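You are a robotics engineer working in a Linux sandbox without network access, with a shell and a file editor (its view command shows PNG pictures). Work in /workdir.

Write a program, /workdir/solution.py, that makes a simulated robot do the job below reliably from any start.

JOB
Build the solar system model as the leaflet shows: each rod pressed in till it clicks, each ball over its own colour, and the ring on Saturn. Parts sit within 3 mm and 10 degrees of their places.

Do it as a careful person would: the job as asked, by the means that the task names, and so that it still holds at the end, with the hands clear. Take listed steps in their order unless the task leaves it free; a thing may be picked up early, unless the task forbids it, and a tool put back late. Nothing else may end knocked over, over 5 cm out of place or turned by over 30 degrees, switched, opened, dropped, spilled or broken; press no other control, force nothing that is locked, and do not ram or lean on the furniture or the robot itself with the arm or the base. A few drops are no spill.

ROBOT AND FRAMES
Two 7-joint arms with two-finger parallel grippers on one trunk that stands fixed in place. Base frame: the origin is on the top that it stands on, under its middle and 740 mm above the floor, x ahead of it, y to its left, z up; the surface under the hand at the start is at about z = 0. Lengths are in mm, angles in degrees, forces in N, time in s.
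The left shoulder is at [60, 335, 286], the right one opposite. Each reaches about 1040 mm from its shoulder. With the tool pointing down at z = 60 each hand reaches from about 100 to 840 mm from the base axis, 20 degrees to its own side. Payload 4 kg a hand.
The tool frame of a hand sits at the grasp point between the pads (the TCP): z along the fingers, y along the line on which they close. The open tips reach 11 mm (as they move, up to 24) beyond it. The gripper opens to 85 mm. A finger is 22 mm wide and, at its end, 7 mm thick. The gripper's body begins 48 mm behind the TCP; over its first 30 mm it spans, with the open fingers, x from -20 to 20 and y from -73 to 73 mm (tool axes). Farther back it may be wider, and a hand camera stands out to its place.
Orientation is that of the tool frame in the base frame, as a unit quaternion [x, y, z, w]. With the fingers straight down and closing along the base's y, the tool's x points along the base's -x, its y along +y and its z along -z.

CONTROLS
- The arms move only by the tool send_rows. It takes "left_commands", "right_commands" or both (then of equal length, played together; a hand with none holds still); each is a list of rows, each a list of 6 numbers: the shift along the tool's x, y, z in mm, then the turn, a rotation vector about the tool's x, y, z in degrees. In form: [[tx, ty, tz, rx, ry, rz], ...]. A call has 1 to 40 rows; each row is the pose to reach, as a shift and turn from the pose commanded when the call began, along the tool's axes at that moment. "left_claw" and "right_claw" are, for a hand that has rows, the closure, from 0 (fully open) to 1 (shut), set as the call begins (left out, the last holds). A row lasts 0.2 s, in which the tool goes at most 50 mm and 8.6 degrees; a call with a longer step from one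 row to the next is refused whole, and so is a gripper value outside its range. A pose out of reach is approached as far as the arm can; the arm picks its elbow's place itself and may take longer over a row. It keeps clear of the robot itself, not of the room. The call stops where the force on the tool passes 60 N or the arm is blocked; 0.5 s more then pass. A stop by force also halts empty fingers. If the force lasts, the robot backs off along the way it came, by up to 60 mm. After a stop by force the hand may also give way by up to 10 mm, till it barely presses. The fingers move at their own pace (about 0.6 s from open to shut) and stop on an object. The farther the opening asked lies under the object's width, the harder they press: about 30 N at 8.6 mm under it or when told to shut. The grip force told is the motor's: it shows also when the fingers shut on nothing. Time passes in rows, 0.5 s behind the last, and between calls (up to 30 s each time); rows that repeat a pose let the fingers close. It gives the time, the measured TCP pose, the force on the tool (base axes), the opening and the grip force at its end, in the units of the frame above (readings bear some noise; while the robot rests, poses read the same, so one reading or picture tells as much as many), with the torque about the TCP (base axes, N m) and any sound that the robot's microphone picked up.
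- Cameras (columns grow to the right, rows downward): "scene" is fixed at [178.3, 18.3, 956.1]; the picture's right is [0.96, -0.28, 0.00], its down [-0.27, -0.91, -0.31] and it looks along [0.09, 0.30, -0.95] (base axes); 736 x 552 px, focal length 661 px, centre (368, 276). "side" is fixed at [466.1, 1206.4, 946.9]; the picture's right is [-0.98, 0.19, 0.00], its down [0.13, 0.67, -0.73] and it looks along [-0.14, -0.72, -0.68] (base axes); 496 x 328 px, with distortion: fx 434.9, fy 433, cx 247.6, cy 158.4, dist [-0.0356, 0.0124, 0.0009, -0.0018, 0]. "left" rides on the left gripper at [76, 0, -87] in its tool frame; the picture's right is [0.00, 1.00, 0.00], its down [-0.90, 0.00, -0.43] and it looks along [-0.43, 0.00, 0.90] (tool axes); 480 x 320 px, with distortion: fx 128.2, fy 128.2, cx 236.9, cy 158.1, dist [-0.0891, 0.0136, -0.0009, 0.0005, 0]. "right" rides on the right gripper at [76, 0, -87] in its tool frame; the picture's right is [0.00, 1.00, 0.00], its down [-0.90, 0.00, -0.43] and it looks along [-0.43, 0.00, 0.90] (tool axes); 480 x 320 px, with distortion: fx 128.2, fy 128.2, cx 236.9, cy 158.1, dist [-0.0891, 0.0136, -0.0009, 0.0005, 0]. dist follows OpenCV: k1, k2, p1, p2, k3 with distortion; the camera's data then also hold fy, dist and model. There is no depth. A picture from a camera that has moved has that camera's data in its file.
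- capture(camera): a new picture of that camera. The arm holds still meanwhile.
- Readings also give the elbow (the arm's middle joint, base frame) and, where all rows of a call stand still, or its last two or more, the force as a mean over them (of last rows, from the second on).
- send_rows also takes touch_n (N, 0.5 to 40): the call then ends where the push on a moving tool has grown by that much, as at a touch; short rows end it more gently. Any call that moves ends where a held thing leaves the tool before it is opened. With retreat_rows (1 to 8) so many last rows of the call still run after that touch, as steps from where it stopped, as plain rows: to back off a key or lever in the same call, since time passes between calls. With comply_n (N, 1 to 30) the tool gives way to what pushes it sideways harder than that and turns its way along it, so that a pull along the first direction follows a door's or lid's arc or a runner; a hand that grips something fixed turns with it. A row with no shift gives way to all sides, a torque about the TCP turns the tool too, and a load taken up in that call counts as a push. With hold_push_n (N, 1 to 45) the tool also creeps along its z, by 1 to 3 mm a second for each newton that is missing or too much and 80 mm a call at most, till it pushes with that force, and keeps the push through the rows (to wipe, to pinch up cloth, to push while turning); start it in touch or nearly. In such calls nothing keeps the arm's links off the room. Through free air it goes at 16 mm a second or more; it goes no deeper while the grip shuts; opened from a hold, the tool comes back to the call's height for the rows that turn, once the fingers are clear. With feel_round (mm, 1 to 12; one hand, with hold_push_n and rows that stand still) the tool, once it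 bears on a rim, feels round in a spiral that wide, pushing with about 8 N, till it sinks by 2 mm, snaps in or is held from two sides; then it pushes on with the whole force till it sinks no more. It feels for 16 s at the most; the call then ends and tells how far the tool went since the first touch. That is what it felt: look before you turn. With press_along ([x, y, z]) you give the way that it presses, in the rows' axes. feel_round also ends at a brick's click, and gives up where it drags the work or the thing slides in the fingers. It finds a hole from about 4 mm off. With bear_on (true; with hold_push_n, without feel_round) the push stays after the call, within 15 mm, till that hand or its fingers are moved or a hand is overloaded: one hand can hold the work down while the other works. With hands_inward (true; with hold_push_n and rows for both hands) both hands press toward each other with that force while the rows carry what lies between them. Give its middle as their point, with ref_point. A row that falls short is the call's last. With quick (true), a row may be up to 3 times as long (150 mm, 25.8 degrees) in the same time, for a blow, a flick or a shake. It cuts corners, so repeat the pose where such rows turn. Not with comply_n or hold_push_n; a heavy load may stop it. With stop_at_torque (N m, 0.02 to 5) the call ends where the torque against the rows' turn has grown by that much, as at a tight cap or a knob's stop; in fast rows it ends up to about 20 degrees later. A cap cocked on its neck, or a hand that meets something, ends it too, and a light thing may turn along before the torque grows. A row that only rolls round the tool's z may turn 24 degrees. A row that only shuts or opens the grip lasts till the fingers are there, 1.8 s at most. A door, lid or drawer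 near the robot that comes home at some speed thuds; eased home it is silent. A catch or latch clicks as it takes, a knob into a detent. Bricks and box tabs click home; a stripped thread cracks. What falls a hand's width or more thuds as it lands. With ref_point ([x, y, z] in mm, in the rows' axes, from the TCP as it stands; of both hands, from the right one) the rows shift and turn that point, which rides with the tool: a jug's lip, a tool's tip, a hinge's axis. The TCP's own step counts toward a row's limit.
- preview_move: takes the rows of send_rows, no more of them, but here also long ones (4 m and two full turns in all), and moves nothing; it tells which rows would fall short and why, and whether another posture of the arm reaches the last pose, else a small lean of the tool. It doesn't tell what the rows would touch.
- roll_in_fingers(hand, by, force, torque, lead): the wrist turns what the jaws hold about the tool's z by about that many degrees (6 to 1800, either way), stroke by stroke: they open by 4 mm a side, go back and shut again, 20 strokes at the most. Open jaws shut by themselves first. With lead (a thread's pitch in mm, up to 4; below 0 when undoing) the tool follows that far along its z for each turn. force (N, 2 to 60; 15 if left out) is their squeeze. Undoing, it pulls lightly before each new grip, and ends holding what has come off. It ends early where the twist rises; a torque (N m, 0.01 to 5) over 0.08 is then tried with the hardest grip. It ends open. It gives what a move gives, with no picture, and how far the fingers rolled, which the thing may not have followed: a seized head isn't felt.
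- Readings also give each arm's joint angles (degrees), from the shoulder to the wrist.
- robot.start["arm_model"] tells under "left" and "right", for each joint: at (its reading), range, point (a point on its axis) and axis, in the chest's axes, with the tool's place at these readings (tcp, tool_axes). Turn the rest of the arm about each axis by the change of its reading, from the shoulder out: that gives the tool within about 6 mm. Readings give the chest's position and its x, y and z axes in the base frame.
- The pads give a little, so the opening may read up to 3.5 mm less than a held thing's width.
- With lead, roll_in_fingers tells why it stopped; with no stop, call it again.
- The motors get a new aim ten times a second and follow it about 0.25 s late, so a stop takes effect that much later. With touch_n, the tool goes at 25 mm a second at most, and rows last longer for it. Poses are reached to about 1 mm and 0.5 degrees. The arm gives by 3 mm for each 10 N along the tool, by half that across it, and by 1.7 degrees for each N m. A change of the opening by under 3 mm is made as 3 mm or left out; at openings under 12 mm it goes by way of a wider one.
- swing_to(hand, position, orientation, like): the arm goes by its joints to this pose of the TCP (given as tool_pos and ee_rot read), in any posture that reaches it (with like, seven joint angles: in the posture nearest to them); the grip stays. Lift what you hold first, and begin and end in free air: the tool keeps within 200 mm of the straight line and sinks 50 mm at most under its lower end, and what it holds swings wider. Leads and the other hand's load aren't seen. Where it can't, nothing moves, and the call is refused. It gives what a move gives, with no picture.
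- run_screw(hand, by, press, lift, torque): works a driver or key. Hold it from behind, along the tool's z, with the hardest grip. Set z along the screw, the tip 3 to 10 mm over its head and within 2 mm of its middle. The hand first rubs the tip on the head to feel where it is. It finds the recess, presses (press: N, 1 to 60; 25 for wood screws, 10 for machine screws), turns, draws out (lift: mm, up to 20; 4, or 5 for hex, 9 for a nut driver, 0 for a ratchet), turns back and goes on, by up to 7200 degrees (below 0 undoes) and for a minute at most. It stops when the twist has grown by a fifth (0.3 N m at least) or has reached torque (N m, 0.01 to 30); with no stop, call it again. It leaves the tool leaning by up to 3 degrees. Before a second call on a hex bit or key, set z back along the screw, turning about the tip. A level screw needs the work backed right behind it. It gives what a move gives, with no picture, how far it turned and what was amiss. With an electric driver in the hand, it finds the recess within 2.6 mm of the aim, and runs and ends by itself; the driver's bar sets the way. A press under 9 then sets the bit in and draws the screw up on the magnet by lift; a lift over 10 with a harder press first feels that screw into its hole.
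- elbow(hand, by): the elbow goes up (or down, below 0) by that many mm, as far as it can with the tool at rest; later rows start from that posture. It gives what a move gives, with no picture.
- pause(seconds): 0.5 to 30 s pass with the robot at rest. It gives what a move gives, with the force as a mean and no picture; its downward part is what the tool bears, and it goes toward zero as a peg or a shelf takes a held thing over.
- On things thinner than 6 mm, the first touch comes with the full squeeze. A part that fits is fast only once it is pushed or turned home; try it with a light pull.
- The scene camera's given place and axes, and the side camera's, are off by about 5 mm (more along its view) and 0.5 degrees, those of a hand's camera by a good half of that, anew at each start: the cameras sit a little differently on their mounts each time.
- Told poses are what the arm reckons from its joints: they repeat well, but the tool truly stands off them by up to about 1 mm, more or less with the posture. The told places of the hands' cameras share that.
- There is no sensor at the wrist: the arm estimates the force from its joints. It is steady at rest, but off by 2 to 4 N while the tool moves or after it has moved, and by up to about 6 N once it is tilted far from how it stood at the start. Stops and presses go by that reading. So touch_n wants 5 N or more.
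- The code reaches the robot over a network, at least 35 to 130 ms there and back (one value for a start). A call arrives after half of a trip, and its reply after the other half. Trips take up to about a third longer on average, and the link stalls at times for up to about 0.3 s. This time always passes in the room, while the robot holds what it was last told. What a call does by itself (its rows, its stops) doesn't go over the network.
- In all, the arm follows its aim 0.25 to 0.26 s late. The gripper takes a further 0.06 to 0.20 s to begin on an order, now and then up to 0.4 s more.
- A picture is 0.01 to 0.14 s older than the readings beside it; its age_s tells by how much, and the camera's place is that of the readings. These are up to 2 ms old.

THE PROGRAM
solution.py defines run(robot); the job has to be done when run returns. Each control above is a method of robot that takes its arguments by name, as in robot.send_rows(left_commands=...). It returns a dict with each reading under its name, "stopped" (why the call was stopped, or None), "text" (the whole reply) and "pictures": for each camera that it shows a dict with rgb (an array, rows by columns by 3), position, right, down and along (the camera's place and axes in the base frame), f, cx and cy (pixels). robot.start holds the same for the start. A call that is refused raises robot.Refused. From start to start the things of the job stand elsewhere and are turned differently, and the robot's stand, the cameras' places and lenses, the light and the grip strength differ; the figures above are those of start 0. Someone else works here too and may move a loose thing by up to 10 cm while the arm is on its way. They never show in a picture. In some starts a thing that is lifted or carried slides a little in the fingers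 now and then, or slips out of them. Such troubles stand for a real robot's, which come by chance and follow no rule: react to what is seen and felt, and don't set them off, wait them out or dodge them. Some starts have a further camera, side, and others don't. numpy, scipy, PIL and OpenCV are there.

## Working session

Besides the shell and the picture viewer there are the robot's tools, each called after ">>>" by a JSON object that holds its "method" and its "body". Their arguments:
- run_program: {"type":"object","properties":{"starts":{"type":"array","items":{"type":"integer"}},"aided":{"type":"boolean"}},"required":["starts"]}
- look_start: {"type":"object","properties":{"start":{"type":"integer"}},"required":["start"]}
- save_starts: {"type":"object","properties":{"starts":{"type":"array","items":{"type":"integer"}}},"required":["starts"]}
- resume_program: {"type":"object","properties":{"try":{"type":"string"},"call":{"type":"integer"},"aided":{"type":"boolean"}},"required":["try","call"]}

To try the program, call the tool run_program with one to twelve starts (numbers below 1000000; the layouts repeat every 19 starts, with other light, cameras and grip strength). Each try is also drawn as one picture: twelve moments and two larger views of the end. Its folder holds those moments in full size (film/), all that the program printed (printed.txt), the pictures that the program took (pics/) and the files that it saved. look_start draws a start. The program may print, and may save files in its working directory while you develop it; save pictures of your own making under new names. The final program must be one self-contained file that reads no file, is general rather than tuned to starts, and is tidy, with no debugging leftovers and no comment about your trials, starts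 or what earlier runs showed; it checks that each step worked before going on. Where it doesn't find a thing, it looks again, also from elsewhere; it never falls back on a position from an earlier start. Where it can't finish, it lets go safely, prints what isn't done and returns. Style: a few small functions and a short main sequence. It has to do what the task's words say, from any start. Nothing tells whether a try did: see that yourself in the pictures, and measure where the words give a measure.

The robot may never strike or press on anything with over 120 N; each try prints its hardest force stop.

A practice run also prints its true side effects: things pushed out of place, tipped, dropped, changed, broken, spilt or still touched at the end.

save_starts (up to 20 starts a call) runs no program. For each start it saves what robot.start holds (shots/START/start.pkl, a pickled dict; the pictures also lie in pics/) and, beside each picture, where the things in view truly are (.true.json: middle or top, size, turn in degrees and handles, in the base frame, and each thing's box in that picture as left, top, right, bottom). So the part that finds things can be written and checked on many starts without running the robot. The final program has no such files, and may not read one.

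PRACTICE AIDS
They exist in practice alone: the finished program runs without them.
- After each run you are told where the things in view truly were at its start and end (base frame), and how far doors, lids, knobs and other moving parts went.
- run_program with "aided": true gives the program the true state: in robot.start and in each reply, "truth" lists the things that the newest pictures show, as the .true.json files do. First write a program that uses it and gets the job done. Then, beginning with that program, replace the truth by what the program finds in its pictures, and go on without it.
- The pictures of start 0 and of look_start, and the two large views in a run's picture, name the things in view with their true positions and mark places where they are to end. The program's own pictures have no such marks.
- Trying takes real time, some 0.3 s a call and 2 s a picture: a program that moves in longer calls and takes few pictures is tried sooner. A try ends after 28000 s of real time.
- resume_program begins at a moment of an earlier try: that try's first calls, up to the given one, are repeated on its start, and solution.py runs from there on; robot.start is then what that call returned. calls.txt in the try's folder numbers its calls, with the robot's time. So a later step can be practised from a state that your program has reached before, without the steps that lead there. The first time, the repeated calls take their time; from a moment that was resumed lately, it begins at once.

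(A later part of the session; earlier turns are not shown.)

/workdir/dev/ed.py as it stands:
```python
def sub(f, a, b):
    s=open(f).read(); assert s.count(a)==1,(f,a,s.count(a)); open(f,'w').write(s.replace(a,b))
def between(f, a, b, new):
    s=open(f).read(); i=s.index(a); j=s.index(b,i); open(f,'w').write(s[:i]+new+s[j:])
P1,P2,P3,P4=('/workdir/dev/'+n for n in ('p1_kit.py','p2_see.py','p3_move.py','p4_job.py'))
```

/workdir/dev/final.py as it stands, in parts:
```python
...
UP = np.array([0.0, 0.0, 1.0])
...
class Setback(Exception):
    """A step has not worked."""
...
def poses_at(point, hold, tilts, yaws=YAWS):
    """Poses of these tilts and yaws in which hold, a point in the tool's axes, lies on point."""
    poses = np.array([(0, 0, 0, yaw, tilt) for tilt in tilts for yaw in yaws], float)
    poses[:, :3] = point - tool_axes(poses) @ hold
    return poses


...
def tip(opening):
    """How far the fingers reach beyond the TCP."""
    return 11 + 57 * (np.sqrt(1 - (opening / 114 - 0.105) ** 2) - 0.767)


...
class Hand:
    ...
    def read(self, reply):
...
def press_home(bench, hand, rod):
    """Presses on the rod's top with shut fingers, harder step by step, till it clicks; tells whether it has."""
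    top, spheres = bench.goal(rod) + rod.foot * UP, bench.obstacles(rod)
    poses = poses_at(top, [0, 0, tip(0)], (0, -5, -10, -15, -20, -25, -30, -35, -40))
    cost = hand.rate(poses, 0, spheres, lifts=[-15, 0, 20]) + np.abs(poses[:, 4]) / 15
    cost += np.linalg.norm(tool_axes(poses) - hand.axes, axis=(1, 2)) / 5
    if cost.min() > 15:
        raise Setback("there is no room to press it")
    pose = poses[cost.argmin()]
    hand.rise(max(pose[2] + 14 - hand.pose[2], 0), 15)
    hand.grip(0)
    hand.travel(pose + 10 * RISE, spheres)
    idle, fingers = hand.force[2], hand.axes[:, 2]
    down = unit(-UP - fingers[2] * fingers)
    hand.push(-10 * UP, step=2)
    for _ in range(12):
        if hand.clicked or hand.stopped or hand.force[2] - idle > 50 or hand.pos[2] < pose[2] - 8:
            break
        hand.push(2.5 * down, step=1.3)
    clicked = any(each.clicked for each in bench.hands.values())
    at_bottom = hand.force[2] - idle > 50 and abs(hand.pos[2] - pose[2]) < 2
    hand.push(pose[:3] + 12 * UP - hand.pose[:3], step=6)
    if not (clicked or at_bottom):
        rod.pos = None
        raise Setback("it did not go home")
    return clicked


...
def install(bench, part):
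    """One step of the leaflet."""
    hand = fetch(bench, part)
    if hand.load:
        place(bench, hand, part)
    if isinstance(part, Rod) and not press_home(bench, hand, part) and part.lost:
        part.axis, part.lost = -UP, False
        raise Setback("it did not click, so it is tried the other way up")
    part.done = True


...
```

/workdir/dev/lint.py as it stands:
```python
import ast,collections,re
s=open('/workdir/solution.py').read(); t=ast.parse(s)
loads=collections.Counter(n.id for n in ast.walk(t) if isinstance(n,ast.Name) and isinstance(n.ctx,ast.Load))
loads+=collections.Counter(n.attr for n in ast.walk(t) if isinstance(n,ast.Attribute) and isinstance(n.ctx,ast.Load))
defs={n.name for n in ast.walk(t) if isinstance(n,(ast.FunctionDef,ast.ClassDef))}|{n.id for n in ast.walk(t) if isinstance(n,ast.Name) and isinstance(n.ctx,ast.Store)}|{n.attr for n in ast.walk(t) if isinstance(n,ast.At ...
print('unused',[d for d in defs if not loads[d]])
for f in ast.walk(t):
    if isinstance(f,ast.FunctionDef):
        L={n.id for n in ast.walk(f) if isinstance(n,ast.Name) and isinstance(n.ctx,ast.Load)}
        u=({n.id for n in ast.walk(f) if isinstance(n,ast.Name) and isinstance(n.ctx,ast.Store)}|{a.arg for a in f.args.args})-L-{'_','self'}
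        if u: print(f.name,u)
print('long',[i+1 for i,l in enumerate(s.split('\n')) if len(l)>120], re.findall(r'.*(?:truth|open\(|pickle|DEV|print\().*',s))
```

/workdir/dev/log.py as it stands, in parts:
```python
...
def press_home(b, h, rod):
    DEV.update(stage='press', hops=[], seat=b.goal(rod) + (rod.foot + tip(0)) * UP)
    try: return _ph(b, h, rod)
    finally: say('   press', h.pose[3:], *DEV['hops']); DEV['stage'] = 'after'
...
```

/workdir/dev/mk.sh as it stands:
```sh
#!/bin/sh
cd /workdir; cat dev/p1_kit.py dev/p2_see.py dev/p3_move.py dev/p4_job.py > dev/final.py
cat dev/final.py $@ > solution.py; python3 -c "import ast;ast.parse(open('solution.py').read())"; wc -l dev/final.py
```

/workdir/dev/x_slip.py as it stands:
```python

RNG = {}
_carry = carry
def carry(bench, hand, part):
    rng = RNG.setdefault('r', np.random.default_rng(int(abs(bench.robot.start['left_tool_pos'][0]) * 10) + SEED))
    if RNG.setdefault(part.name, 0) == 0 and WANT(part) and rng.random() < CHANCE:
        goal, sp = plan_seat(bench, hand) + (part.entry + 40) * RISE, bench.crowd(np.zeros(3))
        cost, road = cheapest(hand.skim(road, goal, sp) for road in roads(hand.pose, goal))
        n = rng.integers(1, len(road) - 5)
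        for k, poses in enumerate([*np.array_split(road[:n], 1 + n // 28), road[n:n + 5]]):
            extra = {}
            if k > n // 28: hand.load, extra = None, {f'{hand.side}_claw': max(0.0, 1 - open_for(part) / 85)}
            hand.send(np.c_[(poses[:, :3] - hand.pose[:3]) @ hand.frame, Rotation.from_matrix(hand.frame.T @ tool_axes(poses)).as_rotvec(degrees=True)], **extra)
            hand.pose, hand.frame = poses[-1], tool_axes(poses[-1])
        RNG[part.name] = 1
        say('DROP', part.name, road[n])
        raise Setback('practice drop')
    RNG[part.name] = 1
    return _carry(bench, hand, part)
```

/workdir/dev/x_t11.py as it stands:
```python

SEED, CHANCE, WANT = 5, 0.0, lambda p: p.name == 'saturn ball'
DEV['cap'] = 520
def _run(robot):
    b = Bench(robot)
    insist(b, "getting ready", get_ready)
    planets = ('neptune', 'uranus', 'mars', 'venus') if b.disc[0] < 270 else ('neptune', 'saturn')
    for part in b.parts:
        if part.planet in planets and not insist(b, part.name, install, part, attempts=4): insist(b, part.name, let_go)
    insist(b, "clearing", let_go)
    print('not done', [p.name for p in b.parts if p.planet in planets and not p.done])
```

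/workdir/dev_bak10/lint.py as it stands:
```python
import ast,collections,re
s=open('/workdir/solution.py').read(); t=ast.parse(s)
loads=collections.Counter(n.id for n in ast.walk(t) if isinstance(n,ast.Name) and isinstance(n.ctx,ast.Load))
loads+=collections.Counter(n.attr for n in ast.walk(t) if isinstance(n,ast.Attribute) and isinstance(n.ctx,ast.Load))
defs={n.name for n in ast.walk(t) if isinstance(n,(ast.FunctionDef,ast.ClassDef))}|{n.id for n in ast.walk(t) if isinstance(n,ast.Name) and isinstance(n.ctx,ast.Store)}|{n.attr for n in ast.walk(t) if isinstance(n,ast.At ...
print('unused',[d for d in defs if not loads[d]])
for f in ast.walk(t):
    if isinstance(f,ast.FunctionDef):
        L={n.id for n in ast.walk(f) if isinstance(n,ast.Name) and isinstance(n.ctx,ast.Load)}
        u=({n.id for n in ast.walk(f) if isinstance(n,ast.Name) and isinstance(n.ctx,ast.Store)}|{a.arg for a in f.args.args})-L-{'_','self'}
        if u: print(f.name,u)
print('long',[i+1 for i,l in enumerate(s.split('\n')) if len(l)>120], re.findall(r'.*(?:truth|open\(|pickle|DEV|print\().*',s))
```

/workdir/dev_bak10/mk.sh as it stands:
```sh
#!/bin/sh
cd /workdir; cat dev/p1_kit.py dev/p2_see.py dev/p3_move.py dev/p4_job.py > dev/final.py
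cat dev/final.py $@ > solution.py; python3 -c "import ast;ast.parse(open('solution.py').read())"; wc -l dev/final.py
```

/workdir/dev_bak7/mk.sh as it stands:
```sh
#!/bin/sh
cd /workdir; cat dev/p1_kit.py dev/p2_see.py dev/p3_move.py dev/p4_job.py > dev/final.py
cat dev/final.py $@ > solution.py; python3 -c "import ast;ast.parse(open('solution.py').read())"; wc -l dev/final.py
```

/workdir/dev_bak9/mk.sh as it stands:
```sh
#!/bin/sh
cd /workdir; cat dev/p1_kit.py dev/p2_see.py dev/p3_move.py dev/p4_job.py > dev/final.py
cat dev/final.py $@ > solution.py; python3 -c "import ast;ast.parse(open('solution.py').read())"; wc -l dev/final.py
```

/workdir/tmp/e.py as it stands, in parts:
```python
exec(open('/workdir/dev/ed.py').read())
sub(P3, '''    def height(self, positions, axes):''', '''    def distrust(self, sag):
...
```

```bash
cd /workdir; python3 - <<'E'
exec(open('/workdir/dev/ed.py').read())
sub(P4,'''till it clicks; tells whether it has."""
    top, spheres''','''till it clicks; tells whether it has.

    Fingers that lean much press with their lower edge, since their slanting ends would push the rod aside."""
    top, spheres''')
sub(P4,'''    poses = poses_at(top, [0, 0, tip(0)], (0, -5, -10, -15, -20, -25, -30, -35, -40))
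''','''    poses = np.r_[poses_at(top, [0, 0, tip(0)], (0, -5, -10, -15)), poses_at(top, [10, 0, tip(0)], (-26, -33, -40))]
''')
sub(P4,'''    if isinstance(part, Rod) and not press_home(bench, hand, part) and part.lost:
        part.axis, part.lost = -UP, False
        raise Setback("it did not click, so it is tried the other way up")
''','''    if isinstance(part, Rod) and not press_home(bench, hand, part):
        part.axis, part.lost = (-UP, False) if part.lost else (UP, True)
        raise Setback("it did not click, so it is tried " + ("again" if part.lost else "the other way up"))
''')
E
sed -i "s/if part.planet in planets and not insist/if part.planet in planets and part.planet != 'venus' and isinstance(part, Rod) and not insist/; s/attempts=4/attempts=2/" dev/x_t11.py; python3 dev/lint.py; sh dev/mk.sh dev/log.py dev/x_slip.py dev/x_t11.py
```

```text
unused ['__getattr__', '_']
_push {'shift', 'r'}
carry {'cost'}
attitudes {'roughly_known'}
body {'eye'}
long [1663, 1668, 1671, 1672, 1682, 1684, 1700, 1701, 1702, 1703, 1705, 1707, 1709, 1712, 1729, 1740, 1753] ['            print(f"{name}: {setback}")', '    print("Not done: " + ", ".join(missing) if missing else "The model is built.")', 'import pickle, time, traceback, functools', 'DEV = dict(t=0, truth=None, n=0, views=[], bench=None, part=None, calls=0, score=0, stage=None)', "_out = open('trace.txt', 'w')", 'def say(*a): print(f"[{DEV[\'calls\']} {DEV[\'t\']:.0f}]", *a, flush=True, file=_out)', 'def print(*a, **k):', '    _print(*a, **k)', "    T = DEV['truth'] or []", "    b = DEV['bench']", "    DEV['views'].append(dict(call=DEV['calls'], hand=cam, pos=h and h.pos, R=h and h.axes, opening=h and h.opening, mount=(h.mount if h else b.scene_mount).copy(), pic=DEV['pic'], truth=DEV['truth'],", "        part=DEV['part']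 and DEV['part'].name, stage=DEV.get('stage'), disc=b.disc, rack=b.rack, tray=b.tray, stand=b.stand, hold=h and h.load and (h.load.middle, h.load.tilt), parts={p.name: (p.pos, p.axis, p.done) for p in b.parts}, mounts={k: x.mount.copy() for k, x in b.hands.items()}, scene_mount=b.scene_mount.copy(), nests=[r.nest for r in b.rods], leaflet=b.leaflet))", "            if DEV['calls'] >= DEV.get('cap', 1500): raise RuntimeError('call cap')", "            r = getattr(s.r, name)(**kw); DEV['calls'] += 1", "            DEV['t'] = r.get('t', DEV['t'])", "                DEV['truth'] = r.get('truth'); DEV['pic'] = {k: v for k, v in r['pictures'][kw['camera']].items() if k != 'rgb'}; DEV['pic']['jpg'] = cv2.imencode('.jpg', np.array(r['pictures'][kw['camera']]['rgb']), [cv2.IMWRITE_JPEG_QUALITY, 98, cv2.IMWRITE_JPEG_SAMPLING_FACTOR, cv2.IMWRITE_JPEG_SAMPLING_FACTOR_444])[1]", "            extra = [l for l in r['text'].split('\\n') if l and not l.startswith(('left_', 'right_', 'chest', 't:', 'left joints', 'right joints', 'truth', 'stops so far')) and 'force on the tool changed' not in l]", "wrap(Bench, '__init__', lambda r, b, *a: DEV.update(bench=b))", 'def stage(name): return lambda *a, **k: DEV.update(stage=name)', "wrap(G, 'spot', lambda r, b, v, p, *a, **k: (DEV.update(score=r), DEV['stage'] == 'search' and say(f'   search {r:.2f}', p.pos, p.axis.round(2).tolist(), true_of(p))))", 'wrap(G, \'fit_part\', lambda r, v, p, *a: say(f\'   fit {len(v)}v score {DEV["score"]:.2f} sup {r:.2f}\', p.pos, \'\' if p.upright else p.axis.round(2).tolist(), \'moved\', p.pos - DEV[\'rough\'], \'true\', true_of(p)), lambda v, p, *a: DEV.update(rough=p.pos.copy()))', "wrap(G, 'fit_disc', lambda r, v, rough, *a, **k: DEV.get('stage') in ('carry', 'install') and say('   disc', None if r is None else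 (r[:4] - rough[:4]).round(1)))", "wrap(G, 'install', nop, lambda b, p: (DEV.update(part=p, stage='install'), say('==', p.name)))", "wrap(G, 'reach_down', nop, lambda b, h, p, pose: DEV['stage'] == 'nudge' and say('   from', h.side, pose, np.round(p.nudged[-1])))", "wrap(G, 'nudge', lambda r, *a: say('   nudged'), lambda b, p: (say('   NUDGE', p.pos, p.axis), DEV.update(stage='nudge')))", "wrap(G, 'put_down', lambda r, b, h: say('   put', h.pose, DEV['part'].pos, DEV['part'].axis.round(2).tolist()))", "    if DEV.get('stage') == 'lower' and 'touch_n' in k and (h.stopped or k.get('step') != 4):", '        d = h.pos - DEV[\'seat\'][:3]; DEV[\'hops\'].append(f"({d[0]:.1f},{d[1]:.1f}){d[2]:.1f}{\'\' if h.stopped else \'n\'}")', '    if DEV.get(\'stage\') == \'press\': DEV[\'hops\'].append(f"{h.pos[2] - DEV[\'seat\'][2]:.1f}/{h.force[2]:.0f}")', "wrap(G, 'lower_in', nop, lambda h, p, s, *a: DEV.update(stage='lower', hops=[], seat=s))", "    finally: say('   hops', *DEV['hops']); DEV['stage'] = 'after'", "    DEV.update(stage='press', hops=[], seat=b.goal(rod) + (rod.foot + tip(0)) * UP)", "    finally: say('   press', h.pose[3:], *DEV['hops']); DEV['stage'] = 'after'", "wrap(G, 'review', lambda r, b: say('review', [p.name for p in b.parts if not p.done]), lambda b: DEV.update(stage='review'))", "wrap(G, 'likeness', lambda r, v, p, c: DEV['stage'] == 'review' and say('   like', p.name, f'{r.max():.2f}'))", '    except RuntimeError as e: print(e)', '    except Exception: print(traceback.format_exc()[-900:])', "        pickle.dump(DEV['views'], open('log.pkl', 'wb')); print('end', f'{time.time() - t0:.0f} s real, cpu {time.process_time():.0f}')", "DEV['cap'] = 520", "    print('not done', [p.name for p in b.parts if p.planet in planets and not p.done])"]
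1650 dev/final.py
```

>>> {"method": "resume_program", "body": {"try": "043_start312", "call": 30, "aided": true}}

```text
start 312: the program ran to its end; ended at 393 s after 159 calls; force stops 0; side effects: none; picture: runs/048_start312/film.png
truly, at the start (base frame, mm): orbit disc middle [322.0, 338.0, 12.0], turned -137.0 degrees; sun ball middle [217.0, 139.0, 39.0], turned -135.0 degrees; mercury ball middle [121.0, 147.0, 23.0], turned -146.0 degrees; venus ball middle [18.0, 162.0, 25.0], turned -130.0 degrees; earth ball middle [166.0, 88.0, 26.0], turned -135.0 degrees; mars ball middle [105.0, 247.0, 24.0], turned -143.0 degrees; jupiter ball middle [115.0, 37.0, 35.0], turned -135.0 degrees; saturn ball middle [55.0, 98.0, 30.0], turned -135.0 degrees; uranus ball middle [157.0, 199.0, 28.0], turned -135.0 degrees; neptune ball middle [46.0, 209.0, 28.0], turned -135.0 degrees; planet ring middle [562.0, 435.0, 17.0], turned 135.0 degrees; long rod middle [460.0, 467.0, 57.0], turned 135.0 degrees; medium rod middle [417.0, 509.0, 46.0], turned 135.0 degrees; medium rod middle [453.0, 544.0, 46.0], turned 135.0 degrees; medium rod middle [488.0, 580.0, 46.0], turned 135.0 degrees; short rod middle [375.0, 552.0, 35.0], turned 135.0 degrees
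truly, at the end (base frame, mm): orbit disc middle [258.0, 409.0, 12.0], turned -135.0 degrees; sun ball middle [217.0, 139.0, 39.0], turned -135.0 degrees; mercury ball middle [121.0, 147.0, 23.0], turned -146.0 degrees; venus ball middle [18.0, 162.0, 25.0], turned -130.0 degrees; earth ball middle [166.0, 88.0, 26.0], turned -135.0 degrees; mars ball middle [105.0, 247.0, 24.0], turned -143.0 degrees; jupiter ball middle [115.0, 37.0, 35.0], turned -135.0 degrees; saturn ball middle [55.0, 98.0, 30.0], turned -135.0 degrees; uranus ball middle [157.0, 199.0, 28.0], turned -135.0 degrees; neptune ball middle [46.0, 209.0, 28.0], turned -135.0 degrees; planet ring middle [562.0, 435.0, 17.0], turned 135.0 degrees; long rod middle [460.0, 467.0, 57.0], turned 135.0 degrees; medium rod middle [417.0, 509.0, 46.0], turned 135.0 degrees; medium rod middle [453.0, 544.0, 46.0], turned 135.0 degrees; medium rod middle [488.0, 580.0, 46.0], turned 135.0 degrees; short rod middle [173.0, 335.0, 38.0], turned 0.0 degrees
not done ['grey rod of venus', 'neptune ball', 'uranus ball', 'mars ball', 'venus ball']
end 291 s real, cpu 38
```

```bash
cd /workdir; grep "==\|press\|hops\|PRINT\|heard\|put " runs/048_start312/trace.txt | sed 's/array//; s/  */ /g' | cut -c1-190; sh dev/mk.sh; python3 dev/lint.py | cut -c1-300
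```

```text
[27 187] == white rod of neptune
[68 255] hops (0.7,0.3)13.7 (0.5,0.4)13.5 (-0.3,0.2)14.1 (1.1,1.6)13.1 (0.8,1.5)13.3 (1.7,1.0)1.0
[75 265] ! heard: snap
[76 266] press [ 0. -33.] 15.6/-3 2.9/3 2.5/9 1.4/15 13.8/-2
[76 266] == white rod of uranus
[110 318] hops (0.4,0.5)13.0 (0.1,0.2)13.4 (1.4,0.4)13.5 (0.6,1.6)1.1
[117 327] ! heard: snap
[118 328] press [ 52.5 -15. ] 12.9/-4 0.6/2 0.2/11 -0.8/14 11.0/-3
[118 328] == white rod of mars
[147 375] hops (0.7,0.6)13.0 (0.6,0.3)0.9
[155 385] ! heard: snap
[156 387] press [ 22.5 -26. ] 16.6/-3 3.5/2 2.9/8 2.7/14 1.7/19 14.4/-4
[159 393] PRINT not done ['grey rod of venus', 'neptune ball', 'uranus ball', 'mars ball', 'venus ball']
[159 393] PRINT end 291 s real, cpu 38
1650 dev/final.py
unused ['_', 'run']
attitudes {'roughly_known'}
body {'eye'}
long [] ['            print(f"{name}: {setback}")', '    print("Not done: " + ", ".join(missing) if missing else "The model is built.")']
```

```bash
cd /workdir; cp solution.py dev/clean_049.py; cmp solution.py dev/final.py && echo clean
```

```text
clean
```

>>> {"method": "run_program", "body": {"starts": [313,314,315,316,317,318,319,320,321,322,323,324]}}

```text
start 313: the program ran to its end; ended at 2095 s after 1144 calls; force stops 0; side effects: none; picture: runs/049_start313/film.png
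truly, at the start (base frame, mm): orbit disc middle [325.0, 307.0, 12.0], turned -128.0 degrees; sun ball middle [217.0, 139.0, 39.0], turned -135.0 degrees; mercury ball middle [140.0, 143.0, 23.0], turned -120.0 degrees; venus ball middle [20.0, 169.0, 25.0], turned -135.0 degrees; earth ball middle [166.0, 88.0, 26.0], turned -135.0 degrees; mars ball middle [123.0, 243.0, 24.0], turned -157.0 degrees; jupiter ball middle [115.0, 37.0, 35.0], turned -135.0 degrees; saturn ball middle [55.0, 98.0, 30.0], turned -135.0 degrees; uranus ball middle [157.0, 199.0, 28.0], turned -135.0 degrees; neptune ball middle [46.0, 209.0, 28.0], turned -135.0 degrees; planet ring middle [562.0, 435.0, 17.0], turned 135.0 degrees; long rod middle [460.0, 467.0, 57.0], turned 135.0 degrees; medium rod middle [417.0, 509.0, 46.0], turned 135.0 degrees; medium rod middle [453.0, 544.0, 46.0], turned 135.0 degrees; medium rod middle [488.0, 580.0, 46.0], turned 135.0 degrees; short rod middle [375.0, 552.0, 35.0], turned 135.0 degrees
truly, at the end (base frame, mm): orbit disc middle [325.0, 307.0, 12.0], turned -128.0 degrees; sun ball middle [325.0, 308.0, 118.0], turned 120.0 degrees; mercury ball middle [296.0, 358.0, 87.0], turned 126.0 degrees; venus ball middle [310.0, 244.0, 86.0], turned 112.0 degrees; earth ball middle [393.0, 328.0, 86.0], turned 79.0 degrees; mars ball middle [247.0, 289.0, 64.0], turned -179.0 degrees; jupiter ball middle [390.0, 249.0, 114.0], turned 120.0 degrees; saturn ball middle [354.0, 399.0, 108.0], turned 76.0 degrees; uranus ball middle [227.0, 344.0, 64.0], turned -172.0 degrees; neptune ball middle [250.0, 224.0, 64.0], turned -60.0 degrees; planet ring middle [355.0, 399.0, 108.0], turned 142.0 degrees; long rod middle [355.0, 399.0, 60.0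], turned 135.0 degrees; medium rod middle [394.0, 328.0, 49.0], turned 128.0 degrees; medium rod middle [310.0, 244.0, 49.0], turned 30.0 degrees; medium rod middle [296.0, 358.0, 49.0], turned 60.0 degrees; short rod middle [249.0, 224.0, 38.0], turned 105.0 degrees
mercury ball: it slipped out of the fingers
saturn ball: no hand can get at it
saturn ball: it is not where it was thought to be
saturn ball: it is not where it was thought to be
saturn ball: it is not where it was thought to be
saturn ball: it is not where it was thought to be
saturn ball: it is not where it was thought to be
saturn ball: it is not where it was thought to be
saturn ball: it is not where it was thought to be
saturn ball: it is not where it was thought to be
Not done: uranus ball, mars ball, mercury ball, saturn ball, ring

start 314: the program ran to its end; ended at 1132 s after 652 calls; force stops 0; side effects: none; picture: runs/049_start314/film.png
truly, at the start (base frame, mm): orbit disc middle [351.0, 322.0, 12.0], turned -148.0 degrees; sun ball middle [217.0, 139.0, 39.0], turned -135.0 degrees; mercury ball middle [134.0, 118.0, 23.0], turned -132.0 degrees; venus ball middle [11.0, 156.0, 25.0], turned -156.0 degrees; earth ball middle [166.0, 88.0, 26.0], turned -135.0 degrees; mars ball middle [113.0, 241.0, 24.0], turned -120.0 degrees; jupiter ball middle [115.0, 37.0, 35.0], turned -135.0 degrees; saturn ball middle [55.0, 98.0, 30.0], turned -135.0 degrees; uranus ball middle [157.0, 199.0, 28.0], turned -135.0 degrees; neptune ball middle [46.0, 209.0, 28.0], turned -135.0 degrees; planet ring middle [562.0, 435.0, 17.0], turned 135.0 degrees; long rod middle [460.0, 467.0, 57.0], turned 135.0 degrees; medium rod middle [417.0, 509.0, 46.0], turned 135.0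 degrees; medium rod middle [453.0, 544.0, 46.0], turned 135.0 degrees; medium rod middle [488.0, 580.0, 46.0], turned 135.0 degrees; short rod middle [375.0, 552.0, 35.0], turned 135.0 degrees
truly, at the end (base frame, mm): orbit disc middle [351.0, 322.0, 12.0], turned -148.0 degrees; sun ball middle [352.0, 322.0, 118.0], turned 143.0 degrees; mercury ball middle [342.0, 379.0, 87.0], turned 139.0 degrees; venus ball middle [316.0, 268.0, 86.0], turned 92.0 degrees; earth ball middle [423.0, 319.0, 86.0], turned -97.0 degrees; mars ball middle [272.0, 331.0, 64.0], turned 165.0 degrees; jupiter ball middle [393.0, 245.0, 114.0], turned 120.0 degrees; saturn ball middle [410.0, 398.0, 108.0], turned 75.0 degrees; uranus ball middle [272.0, 389.0, 64.0], turned 142.0 degrees; neptune ball middle [252.0, 270.0, 64.0], turned -121.0 degrees; planet ring middle [411.0, 398.0, 108.0], turned 135.0 degrees; long rod middle [410.0, 398.0, 60.0], turned 127.0 degrees; medium rod middle [423.0, 318.0, 49.0], turned 135.0 degrees; medium rod middle [316.0, 268.0, 49.0], turned 38.0 degrees; medium rod middle [341.0, 379.0, 49.0], turned 173.0 degrees; short rod middle [252.0, 269.0, 38.0], turned 37.0 degrees
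The model is built.

start 315: the program ran to its end; ended at 1244 s after 666 calls; force stops 0; side effects: none; picture: runs/049_start315/film.png
truly, at the start (base frame, mm): orbit disc middle [320.0, 351.0, 12.0], turned -140.0 degrees; sun ball middle [217.0, 139.0, 39.0], turned -135.0 degrees; mercury ball middle [96.0, 160.0, 23.0], turned -150.0 degrees; venus ball middle [3.0, 182.0, 25.0], turned -133.0 degrees; earth ball middle [166.0, 88.0, 26.0], turned -135.0 degrees; mars ball middle [109.0, 229.0, 24.0], turned -132.0 degrees; jupiter ball middle [115.0, 37.0, 35.0], turned -135.0 degrees; saturn ball middle [55.0, 98.0, 30.0], turned -135.0 degrees; uranus ball middle [157.0, 199.0, 28.0], turned -135.0 degrees; neptune ball middle [46.0, 209.0, 28.0], turned -135.0 degrees; planet ring middle [562.0, 435.0, 17.0], turned 135.0 degrees; long rod middle [460.0, 467.0, 57.0], turned 135.0 degrees; medium rod middle [417.0, 509.0, 46.0], turned 135.0 degrees; medium rod middle [453.0, 544.0, 46.0], turned 135.0 degrees; medium rod middle [488.0, 580.0, 46.0], turned 135.0 degrees; short rod middle [375.0, 552.0, 35.0], turned 135.0 degrees
truly, at the end (base frame, mm): orbit disc middle [320.0, 351.0, 12.0], turned -140.0 degrees; sun ball middle [319.0, 351.0, 118.0], turned 150.0 degrees; mercury ball middle [302.0, 406.0, 87.0], turned 150.0 degrees; venus ball middle [291.0, 292.0, 86.0], turned -104.0 degrees; earth ball middle [391.0, 357.0, 86.0], turned 68.0 degrees; mars ball middle [240.0, 349.0, 64.0], turned -163.0 degrees; jupiter ball middle [371.0, 280.0, 114.0], turned 97.0 degrees; saturn ball middle [368.0, 434.0, 108.0], turned 76.0 degrees; uranus ball middle [232.0, 407.0, 64.0], turned 150.0 degrees; neptune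 ball middle [229.0, 286.0, 64.0], turned 98.0 degrees; planet ring middle [369.0, 434.0, 108.0], turned 142.0 degrees; long rod middle [368.0, 434.0, 60.0], turned 135.0 degrees; medium rod middle [391.0, 357.0, 49.0], turned 135.0 degrees; medium rod middle [302.0, 406.0, 49.0], turned 67.0 degrees; long rod middle [371.0, 279.0, 60.0], turned 105.0 degrees; long rod middle [320.0, 351.0, 60.0], turned 113.0 degrees
The model is built.

start 316: the program ran to its end; ended at 1158 s after 673 calls; force stops 0; side effects: none; picture: runs/049_start316/film.png
truly, at the start (base frame, mm): orbit disc middle [314.0, 302.0, 12.0], turned -141.0 degrees; sun ball middle [217.0, 139.0, 39.0], turned -135.0 degrees; mercury ball middle [93.0, 140.0, 23.0], turned -129.0 degrees; venus ball middle [21.0, 154.0, 25.0], turned -148.0 degrees; earth ball middle [166.0, 88.0, 26.0], turned -135.0 degrees; mars ball middle [104.0, 223.0, 24.0], turned -154.0 degrees; jupiter ball middle [115.0, 37.0, 35.0], turned -135.0 degrees; saturn ball middle [55.0, 98.0, 30.0], turned -135.0 degrees; uranus ball middle [157.0, 199.0, 28.0], turned -135.0 degrees; neptune ball middle [46.0, 209.0, 28.0], turned -135.0 degrees; planet ring middle [562.0, 435.0, 17.0], turned 135.0 degrees; long rod middle [460.0, 467.0, 57.0], turned 135.0 degrees; medium rod middle [417.0, 509.0, 46.0], turned 135.0 degrees; medium rod middle [453.0, 544.0, 46.0], turned 135.0 degrees; medium rod middle [488.0, 580.0, 46.0], turned 135.0 degrees; short rod middle [375.0, 552.0, 35.0], turned 135.0 degrees
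truly, at the end (base frame, mm): orbit disc middle [314.0, 302.0, 12.0], turned -141.0 degrees; sun ball middle [314.0, 302.0, 118.0], turned 150.0 degrees; mercury ball middle [298.0, 357.0, 87.0], turned 134.0 degrees; venus ball middle [286.0, 244.0, 86.0], turned 100.0 degrees; earth ball middle [386.0, 306.0, 86.0], turned 68.0 degrees; mars ball middle [234.0, 301.0, 64.0], turned 138.0 degrees; jupiter ball middle [365.0, 230.0, 114.0], turned 128.0 degrees; saturn ball middle [364.0, 384.0, 108.0], turned 83.0 degrees; uranus ball middle [227.0, 359.0, 64.0], turned -82.0 degrees; neptune ball middle [222.0, 238.0, 64.0], turned -120.0 degrees; planet ring middle [365.0, 384.0, 108.0], turned 128.0 degrees; long rod middle [364.0, 384.0, 60.0], turned 127.0 degrees; medium rod middle [386.0, 307.0, 49.0], turned 180.0 degrees; medium rod middle [286.0, 243.0, 49.0], turned -150.0 degrees; medium rod middle [298.0, 357.0, 49.0], turned 60.0 degrees; short rod middle [222.0, 238.0, 38.0], turned -44.0 degrees
The model is built.

start 317: the program ran to its end; ended at 1229 s after 665 calls; force stops 0; side effects: none; picture: runs/049_start317/film.png
truly, at the start (base frame, mm): orbit disc middle [325.0, 369.0, 12.0], turned -134.0 degrees; sun ball middle [217.0, 139.0, 39.0], turned -135.0 degrees; mercury ball middle [68.0, 163.0, 23.0], turned -147.0 degrees; venus ball middle [8.0, 149.0, 25.0], turned -115.0 degrees; earth ball middle [166.0, 88.0, 26.0], turned -135.0 degrees; mars ball middle [112.0, 244.0, 24.0], turned -162.0 degrees; jupiter ball middle [115.0, 37.0, 35.0], turned -135.0 degrees; saturn ball middle [55.0, 98.0, 30.0], turned -135.0 degrees; uranus ball middle [157.0, 199.0, 28.0], turned -135.0 degrees; neptune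 ball middle [46.0, 209.0, 28.0], turned -135.0 degrees; planet ring middle [562.0, 435.0, 17.0], turned 135.0 degrees; long rod middle [460.0, 467.0, 57.0], turned 135.0 degrees; medium rod middle [417.0, 509.0, 46.0], turned 135.0 degrees; medium rod middle [453.0, 544.0, 46.0], turned 135.0 degrees; medium rod middle [488.0, 580.0, 46.0], turned 135.0 degrees; short rod middle [375.0, 552.0, 35.0], turned 135.0 degrees
truly, at the end (base frame, mm): orbit disc middle [325.0, 369.0, 12.0], turned -134.0 degrees; sun ball middle [325.0, 370.0, 118.0], turned 150.0 degrees; mercury ball middle [301.0, 422.0, 87.0], turned 111.0 degrees; venus ball middle [304.0, 308.0, 86.0], turned 131.0 degrees; earth ball middle [395.0, 384.0, 86.0], turned 75.0 degrees; mars ball middle [246.0, 358.0, 64.0], turned 176.0 degrees; jupiter ball middle [385.0, 304.0, 114.0], turned 105.0 degrees; saturn ball middle [363.0, 457.0, 108.0], turned 97.0 degrees; uranus ball middle [231.0, 414.0, 64.0], turned 158.0 degrees; neptune ball middle [243.0, 294.0, 64.0], turned 127.0 degrees; planet ring middle [363.0, 458.0, 108.0], turned 142.0 degrees; long rod middle [363.0, 457.0, 60.0], turned 143.0 degrees; medium rod middle [395.0, 384.0, 49.0], turned 143.0 degrees; medium rod middle [304.0, 308.0, 49.0], turned 45.0 degrees; medium rod middle [301.0, 422.0, 49.0], turned 75.0 degrees; short rod middle [242.0, 293.0, 38.0], turned 37.0 degrees
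mars ball: it is not where it was thought to be
The model is built.

start 318: the program ran to its end; ended at 1181 s after 677 calls; force stops 0; side effects: none; picture: runs/049_start318/film.png
truly, at the start (base frame, mm): orbit disc middle [365.0, 332.0, 12.0], turned -135.0 degrees; sun ball middle [217.0, 139.0, 39.0], turned -135.0 degrees; mercury ball middle [122.0, 152.0, 23.0], turned -119.0 degrees; venus ball middle [25.0, 147.0, 25.0], turned -146.0 degrees; earth ball middle [166.0, 88.0, 26.0], turned -135.0 degrees; mars ball middle [97.0, 228.0, 24.0], turned -147.0 degrees; jupiter ball middle [115.0, 37.0, 35.0], turned -135.0 degrees; saturn ball middle [55.0, 98.0, 30.0], turned -135.0 degrees; uranus ball middle [157.0, 199.0, 28.0], turned -135.0 degrees; neptune ball middle [46.0, 209.0, 28.0], turned -135.0 degrees; planet ring middle [562.0, 435.0, 17.0], turned 135.0 degrees; long rod middle [460.0, 467.0, 57.0], turned 135.0 degrees; medium rod middle [417.0, 509.0, 46.0], turned 135.0 degrees; medium rod middle [453.0, 544.0, 46.0], turned 135.0 degrees; medium rod middle [488.0, 580.0, 46.0], turned 135.0 degrees; short rod middle [375.0, 552.0, 35.0], turned 135.0 degrees
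truly, at the end (base frame, mm): orbit disc middle [365.0, 332.0, 12.0], turned -135.0 degrees; sun ball middle [365.0, 333.0, 118.0], turned 105.0 degrees; mercury ball middle [343.0, 386.0, 87.0], turned 150.0 degrees; venus ball middle [343.0, 271.0, 86.0], turned 139.0 degrees; earth ball middle [436.0, 345.0, 86.0], turned 75.0 degrees; mars ball middle [286.0, 323.0, 64.0], turned -169.0 degrees; jupiter ball middle [423.0, 266.0, 114.0], turned 105.0 degrees; saturn ball middle [406.0, 419.0, 108.0], turned 82.0 degrees; uranus ball middle [272.0, 380.0, 64.0], turned 143.0 degrees; neptune ball middle [281.0, 259.0, 64.0], turned 98.0 degrees; planet ring middle [407.0, 419.0, 108.0], turned 135.0 degrees; long rod middle [406.0, 419.0, 60.0], turned 135.0 degrees; medium rod middle [436.0, 345.0, 49.0], turned 105.0 degrees; medium rod middle [343.0, 271.0, 49.0], turned 120.0 degrees; medium rod middle [343.0, 385.0, 49.0], turned 174.0 degrees; short rod middle [281.0, 259.0, 38.0], turned -61.0 degrees
The model is built.

start 319: the program ran to its end; ended at 11450 s after 2055 calls; force stops 0; side effects: none; picture: runs/049_start319/film.png
truly, at the start (base frame, mm): orbit disc middle [322.0, 282.0, 12.0], turned -136.0 degrees; sun ball middle [217.0, 139.0, 39.0], turned -135.0 degrees; mercury ball middle [125.0, 150.0, 23.0], turned -151.0 degrees; venus ball middle [33.0, 150.0, 25.0], turned -141.0 degrees; earth ball middle [166.0, 88.0, 26.0], turned -135.0 degrees; mars ball middle [98.0, 230.0, 24.0], turned -127.0 degrees; jupiter ball middle [115.0, 37.0, 35.0], turned -135.0 degrees; saturn ball middle [55.0, 98.0, 30.0], turned -135.0 degrees; uranus ball middle [157.0, 199.0, 28.0], turned -135.0 degrees;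 neptune ball middle [46.0, 209.0, 28.0], turned -135.0 degrees; planet ring middle [562.0, 435.0, 17.0], turned 135.0 degrees; long rod middle [460.0, 467.0, 57.0], turned 135.0 degrees; medium rod middle [417.0, 509.0, 46.0], turned 135.0 degrees; medium rod middle [453.0, 544.0, 46.0], turned 135.0 degrees; medium rod middle [488.0, 580.0, 46.0], turned 135.0 degrees; short rod middle [375.0, 552.0, 35.0], turned 135.0 degrees
truly, at the end (base frame, mm): orbit disc middle [322.0, 282.0, 12.0], turned -136.0 degrees; sun ball middle [217.0, 139.0, 39.0], turned -135.0 degrees; mercury ball middle [125.0, 150.0, 23.0], turned -151.0 degrees; venus ball middle [33.0, 150.0, 25.0], turned -141.0 degrees; earth ball middle [166.0, 88.0, 26.0], turned -135.0 degrees; mars ball middle [98.0, 230.0, 24.0], turned -127.0 degrees; jupiter ball middle [115.0, 37.0, 35.0], turned -135.0 degrees; saturn ball middle [55.0, 98.0, 30.0], turned -135.0 degrees; uranus ball middle [157.0, 199.0, 28.0], turned -135.0 degrees; neptune ball middle [46.0, 209.0, 28.0], turned -135.0 degrees; planet ring middle [562.0, 435.0, 17.0], turned 135.0 degrees; long rod middle [460.0, 467.0, 57.0], turned 135.0 degrees; medium rod middle [417.0, 509.0, 46.0], turned 135.0 degrees; medium rod middle [453.0, 544.0, 46.0], turned 135.0 degrees; medium rod middle [488.0, 580.0, 46.0], turned 135.0 degrees; short rod middle [375.0, 552.0, 35.0], turned 135.0 degrees

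black rod of jupiter: no hand can get at it
black rod of jupiter: it is not where it was thought to be
black rod of jupiter: it is not where it was thought to be
black rod of jupiter: it is not where it was thought to be
black rod of jupiter: it is not where it was thought to be
black rod of jupiter: it is not where it was thought to be
black rod of sun: no hand can get at it
black rod of sun: the fingers did not close on it
black rod of sun: it is not where it was thought to be
black rod of sun: it is not where it was thought to be
black rod of sun: it is not where it was thought to be
black rod of sun: it is not where it was thought to be
white rod of neptune: it is not where it was thought to be
white rod of neptune: it is not where it was thought to be
white rod of neptune: it is not where it was thought to be
white rod of uranus: it is not where it was thought to be
white rod of uranus: it is not where it was thought to be
white rod of uranus: it is not where it was thought to be
white rod of mars: it is not where it was thought to be
white rod of mars: it is not where it was thought to be
white rod of mars: it is not where it was thought to be
grey rod of earth: it is not where it was thought to be
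grey rod of earth: it is not where it was thought to be
grey rod of earth: it is not where it was thought to be
grey rod of venus: it is not where it was thought to be
grey rod of venus: it is not where it was thought to be
grey rod of venus: it is not where it was thought to be
grey rod of mercury: it is not where it was thought to be
grey rod of mercury: it is not where it was thought to be
grey rod of mercury: it is not where it was thought to be
black rod of saturn: it is not where it was thought to be
black rod of saturn: it is not where it was thought to be
black rod of saturn: the fingers did not close on it
black rod of jupiter: it is not where it was thought to be
black rod of jupiter: it is not where it was thought to be
black rod of jupiter: it is not where it was thought to be
black rod of sun: it is not where it was thought to be
black rod of sun: it is not where it was thought to be
black rod of sun: it is not where it was thought to be
Not done: white rod of neptune, white rod of uranus, white rod of mars, grey rod of earth, grey rod of venus, grey rod of mercury, black rod of saturn, black rod of jupiter, black rod of sun, neptune ball, uranus ball, mars ball, earth ball, venus ball, mercury ball, saturn ball, jupiter ball, sun ball, ring

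start 320: the program ran to its end; ended at 1259 s after 713 calls; force stops 0; side effects: none; picture: runs/049_start320/film.png
truly, at the start (base frame, mm): orbit disc middle [319.0, 324.0, 12.0], turned -132.0 degrees; sun ball middle [217.0, 139.0, 39.0], turned -135.0 degrees; mercury ball middle [86.0, 178.0, 23.0], turned -145.0 degrees; venus ball middle [-5.0, 158.0, 25.0], turned -148.0 degrees; earth ball middle [166.0, 88.0, 26.0], turned -135.0 degrees; mars ball middle [113.0, 224.0, 24.0], turned -130.0 degrees; jupiter ball middle [115.0, 37.0, 35.0], turned -135.0 degrees; saturn ball middle [55.0, 98.0, 30.0], turned -135.0 degrees; uranus ball middle [157.0, 199.0, 28.0], turned -135.0 degrees; neptune ball middle [46.0, 209.0, 28.0], turned -135.0 degrees; planet ring middle [562.0, 433.0, 17.0], turned 134.0 degrees; long rod middle [460.0, 467.0, 57.0], turned 135.0 degrees; medium rod middle [417.0, 509.0, 46.0], turned 135.0 degrees; medium rod middle [453.0, 544.0, 46.0], turned 135.0 degrees; medium rod middle [488.0, 580.0, 46.0], turned 135.0 degrees; short rod middle [375.0, 552.0, 35.0], turned 135.0 degrees
truly, at the end (base frame, mm): orbit disc middle [319.0, 324.0, 12.0], turned -132.0 degrees; sun ball middle [318.0, 324.0, 118.0], turned 150.0 degrees; mercury ball middle [293.0, 376.0, 87.0], turned 162.0 degrees; venus ball middle [300.0, 262.0, 86.0], turned 85.0 degrees; earth ball middle [389.0, 341.0, 86.0], turned 75.0 degrees; mars ball middle [240.0, 310.0, 64.0], turned -175.0 degrees; jupiter ball middle [380.0, 261.0, 114.0], turned 120.0 degrees; saturn ball middle [354.0, 413.0, 108.0], turned 76.0 degrees; uranus ball middle [223.0, 366.0, 64.0], turned -170.0 degrees; neptune ball middle [238.0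, 246.0, 64.0], turned -106.0 degrees; planet ring middle [355.0, 413.0, 108.0], turned 141.0 degrees; long rod middle [354.0, 413.0, 60.0], turned 135.0 degrees; medium rod middle [389.0, 340.0, 49.0], turned 135.0 degrees; medium rod middle [300.0, 261.0, 49.0], turned 60.0 degrees; medium rod middle [293.0, 376.0, 49.0], turned 59.0 degrees; short rod middle [239.0, 245.0, 38.0], turned 6.0 degrees
grey rod of venus: it slipped out of the fingers
The model is built.

start 321: the program ran to its end; ended at 1459 s after 842 calls; force stops 0; side effects: none; picture: runs/049_start321/film.png
truly, at the start (base frame, mm): orbit disc middle [346.0, 364.0, 12.0], turned -137.0 degrees; sun ball middle [217.0, 139.0, 39.0], turned -135.0 degrees; mercury ball middle [85.0, 169.0, 23.0], turned -135.0 degrees; venus ball middle [19.0, 164.0, 25.0], turned -132.0 degrees; earth ball middle [166.0, 88.0, 26.0], turned -135.0 degrees; mars ball middle [93.0, 245.0, 24.0], turned -130.0 degrees; jupiter ball middle [115.0, 37.0, 35.0], turned -135.0 degrees; saturn ball middle [55.0, 98.0, 30.0], turned -135.0 degrees; uranus ball middle [157.0, 199.0, 28.0], turned -135.0 degrees; neptune ball middle [46.0, 209.0, 28.0], turned -135.0 degrees; planet ring middle [562.0, 435.0, 17.0], turned 135.0 degrees; long rod middle [460.0, 467.0, 57.0], turned 135.0 degrees; medium rod middle [417.0, 509.0, 46.0], turned 135.0 degrees; medium rod middle [453.0, 544.0, 46.0], turned 135.0 degrees; medium rod middle [488.0, 580.0, 46.0], turned 135.0 degrees; short rod middle [375.0, 552.0, 35.0], turned 135.0 degrees
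truly, at the end (base frame, mm): orbit disc middle [345.0, 364.0, 12.0], turned -137.0 degrees; sun ball middle [345.0, 364.0, 118.0], turned 142.0 degrees; mercury ball middle [325.0, 418.0, 87.0], turned 173.0 degrees; venus ball middle [320.0, 304.0, 86.0], turned 123.0 degrees; earth ball middle [417.0, 374.0, 86.0], turned -113.0 degrees; mars ball middle [266.0, 357.0, 64.0], turned -153.0 degrees; jupiter ball middle [401.0, 295.0, 114.0], turned 105.0 degrees; saturn ball middle [389.0, 449.0, 108.0], turned 75.0 degrees; uranus ball middle [255.0, 415.0, 64.0], turned 142.0 degrees; neptune ball middle [259.0, 294.0, 64.0], turned -82.0 degrees; planet ring middle [390.0, 449.0, 108.0], turned 150.0 degrees; long rod middle [389.0, 449.0, 60.0], turned 142.0 degrees; medium rod middle [417.0, 374.0, 49.0], turned 143.0 degrees; medium rod middle [325.0, 418.0, 49.0], turned 150.0 degrees; long rod middle [401.0, 295.0, 60.0], turned 105.0 degrees; long rod middle [345.0, 364.0, 60.0], turned 120.0 degrees
white rod of neptune: it does not go in
The model is built.

start 322: the program ran to its end; ended at 1133 s after 651 calls; force stops 0; side effects: none; picture: runs/049_start322/film.png
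truly, at the start (base frame, mm): orbit disc middle [340.0, 334.0, 12.0], turned -121.0 degrees; sun ball middle [217.0, 139.0, 39.0], turned -135.0 degrees; mercury ball middle [119.0, 116.0, 23.0], turned -161.0 degrees; venus ball middle [5.0, 180.0, 25.0], turned -127.0 degrees; earth ball middle [166.0, 88.0, 26.0], turned -135.0 degrees; mars ball middle [96.0, 240.0, 24.0], turned -124.0 degrees; jupiter ball middle [115.0, 37.0, 35.0], turned -135.0 degrees; saturn ball middle [55.0, 98.0, 30.0], turned -135.0 degrees; uranus ball middle [157.0, 199.0, 28.0], turned -135.0 degrees; neptune ball middle [46.0, 209.0, 28.0], turned -135.0 degrees; planet ring middle [560.0, 435.0, 17.0], turned 120.0 degrees; long rod middle [460.0, 467.0, 57.0], turned 135.0 degrees; medium rod middle [417.0, 509.0, 46.0], turned 135.0 degrees; medium rod middle [453.0, 544.0, 46.0], turned 135.0 degrees; medium rod middle [488.0, 580.0, 46.0], turned 135.0 degrees; short rod middle [375.0, 552.0, 35.0], turned 135.0 degrees
truly, at the end (base frame, mm): orbit disc middle [340.0, 334.0, 12.0], turned -121.0 degrees; sun ball middle [341.0, 334.0, 118.0], turned 105.0 degrees; mercury ball middle [305.0, 380.0, 87.0], turned 162.0 degrees; venus ball middle [334.0, 269.0, 86.0], turned 83.0 degrees; earth ball middle [405.0, 363.0, 86.0], turned -98.0 degrees; mars ball middle [265.0, 305.0, 64.0], turned -122.0 degrees; jupiter ball middle [413.0, 284.0, 114.0], turned 105.0 degrees; saturn ball middle [358.0, 428.0, 108.0], turned 75.0 degrees; uranus ball middle [239.0, 357.0, 64.0], turned 158.0 degrees; neptune ball middle [277.0, 242.0, 64.0], turned 112.0 degrees; planet ring middle [358.0, 428.0, 108.0], turned 135.0 degrees; long rod middle [358.0, 428.0, 60.0], turned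 135.0 degrees; medium rod middle [406.0, 363.0, 49.0], turned 143.0 degrees; medium rod middle [305.0, 380.0, 49.0], turned 60.0 degrees; long rod middle [412.0, 283.0, 60.0], turned 106.0 degrees; long rod middle [340.0, 334.0, 60.0], turned 113.0 degrees
The model is built.

start 323: the program ran to its end; ended at 1492 s after 818 calls; force stops 0; side effects: none; picture: runs/049_start323/film.png
truly, at the start (base frame, mm): orbit disc middle [341.0, 312.0, 12.0], turned -143.0 degrees; sun ball middle [217.0, 139.0, 39.0], turned -135.0 degrees; mercury ball middle [109.0, 181.0, 23.0], turned -119.0 degrees; venus ball middle [19.0, 153.0, 25.0], turned -133.0 degrees; earth ball middle [166.0, 88.0, 26.0], turned -135.0 degrees; mars ball middle [97.0, 259.0, 24.0], turned -144.0 degrees; jupiter ball middle [115.0, 37.0, 35.0], turned -135.0 degrees; saturn ball middle [55.0, 98.0, 30.0], turned -135.0 degrees; uranus ball middle [157.0, 199.0, 28.0], turned -135.0 degrees; neptune ball middle [46.0, 209.0, 28.0], turned -135.0 degrees; planet ring middle [562.0, 435.0, 17.0], turned 135.0 degrees; long rod middle [460.0, 467.0, 57.0], turned 135.0 degrees; medium rod middle [417.0, 509.0, 46.0], turned 135.0 degrees; medium rod middle [453.0, 544.0, 46.0], turned 135.0 degrees; medium rod middle [488.0, 580.0, 46.0], turned 135.0 degrees; short rod middle [375.0, 552.0, 35.0], turned 135.0 degrees
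truly, at the end (base frame, mm): orbit disc middle [341.0, 312.0, 12.0], turned -143.0 degrees; sun ball middle [341.0, 312.0, 118.0], turned 150.0 degrees; mercury ball middle [326.0, 368.0, 87.0], turned -156.0 degrees; venus ball middle [310.0, 255.0, 86.0], turned 145.0 degrees; earth ball middle [413.0, 314.0, 86.0], turned -105.0 degrees; mars ball middle [261.0, 313.0, 64.0], turned -124.0 degrees; jupiter ball middle [388.0, 238.0, 114.0], turned 128.0 degrees; saturn ball middle [394.0, 393.0, 108.0], turned 75.0 degrees; uranus ball middle [256.0, 372.0, 64.0], turned 143.0 degrees; neptune ball middle [247.0, 252.0, 64.0], turned -113.0 degrees; planet ring middle [394.0, 393.0, 108.0], turned 135.0 degrees; long rod middle [394.0, 392.0, 60.0], turned 127.0 degrees; medium rod middle [413.0, 314.0, 49.0], turned 128.0 degrees; medium rod middle [310.0, 255.0, 49.0], turned 120.0 degrees; medium rod middle [326.0, 368.0, 49.0], turned 142.0 degrees; short rod middle [247.0, 251.0, 38.0], turned 37.0 degrees
mars ball: it slipped out of the fingers
mars ball: it slipped out of the fingers
The model is built.

start 324: the program ran to its end; ended at 1212 s after 696 calls; force stops 0; side effects: none; picture: runs/049_start324/film.png
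truly, at the start (base frame, mm): orbit disc middle [338.0, 302.0, 12.0], turned -123.0 degrees; sun ball middle [217.0, 139.0, 39.0], turned -135.0 degrees; mercury ball middle [103.0, 181.0, 23.0], turned -145.0 degrees; venus ball middle [10.0, 162.0, 25.0], turned -127.0 degrees; earth ball middle [166.0, 88.0, 26.0], turned -135.0 degrees; mars ball middle [110.0, 241.0, 24.0], turned -126.0 degrees; jupiter ball middle [115.0, 37.0, 35.0], turned -135.0 degrees; saturn ball middle [55.0, 98.0, 30.0], turned -135.0 degrees; uranus ball middle [157.0, 199.0, 28.0], turned -135.0 degrees; neptune ball middle [46.0, 209.0, 28.0], turned -135.0 degrees; planet ring middle [560.0, 434.0, 17.0], turned 132.0 degrees; long rod middle [460.0, 467.0, 57.0], turned 135.0 degrees; medium rod middle [417.0, 509.0, 46.0], turned 135.0 degrees; medium rod middle [453.0, 544.0, 46.0], turned 135.0 degrees; medium rod middle [488.0, 580.0, 46.0], turned 135.0 degrees; short rod middle [375.0, 552.0, 35.0], turned 135.0 degrees
truly, at the end (base frame, mm): orbit disc middle [338.0, 302.0, 12.0], turned -123.0 degrees; sun ball middle [338.0, 302.0, 118.0], turned -75.0 degrees; mercury ball middle [305.0, 349.0, 87.0], turned -19.0 degrees; venus ball middle [329.0, 238.0, 86.0], turned 166.0 degrees; earth ball middle [404.0, 329.0, 86.0], turned -98.0 degrees; mars ball middle [262.0, 276.0, 64.0], turned -134.0 degrees; jupiter ball middle [408.0, 249.0, 114.0], turned 90.0 degrees; saturn ball middle [359.0, 395.0, 108.0], turned 76.0 degrees; uranus ball middle [238.0, 328.0, 64.0], turned 165.0 degrees; neptune ball middle [271.0, 212.0, 64.0], turned 105.0 degrees; planet ring middle [360.0, 396.0, 108.0], turned 154.0 degrees; long rod middle [359.0, 395.0, 60.0],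 turned 135.0 degrees; medium rod middle [404.0, 329.0, 49.0], turned 128.0 degrees; medium rod middle [329.0, 237.0, 49.0], turned 22.0 degrees; medium rod middle [304.0, 349.0, 49.0], turned 52.0 degrees; short rod middle [271.0, 212.0, 38.0], turned 105.0 degrees
mercury ball: the fingers did not close on it
The model is built.
```

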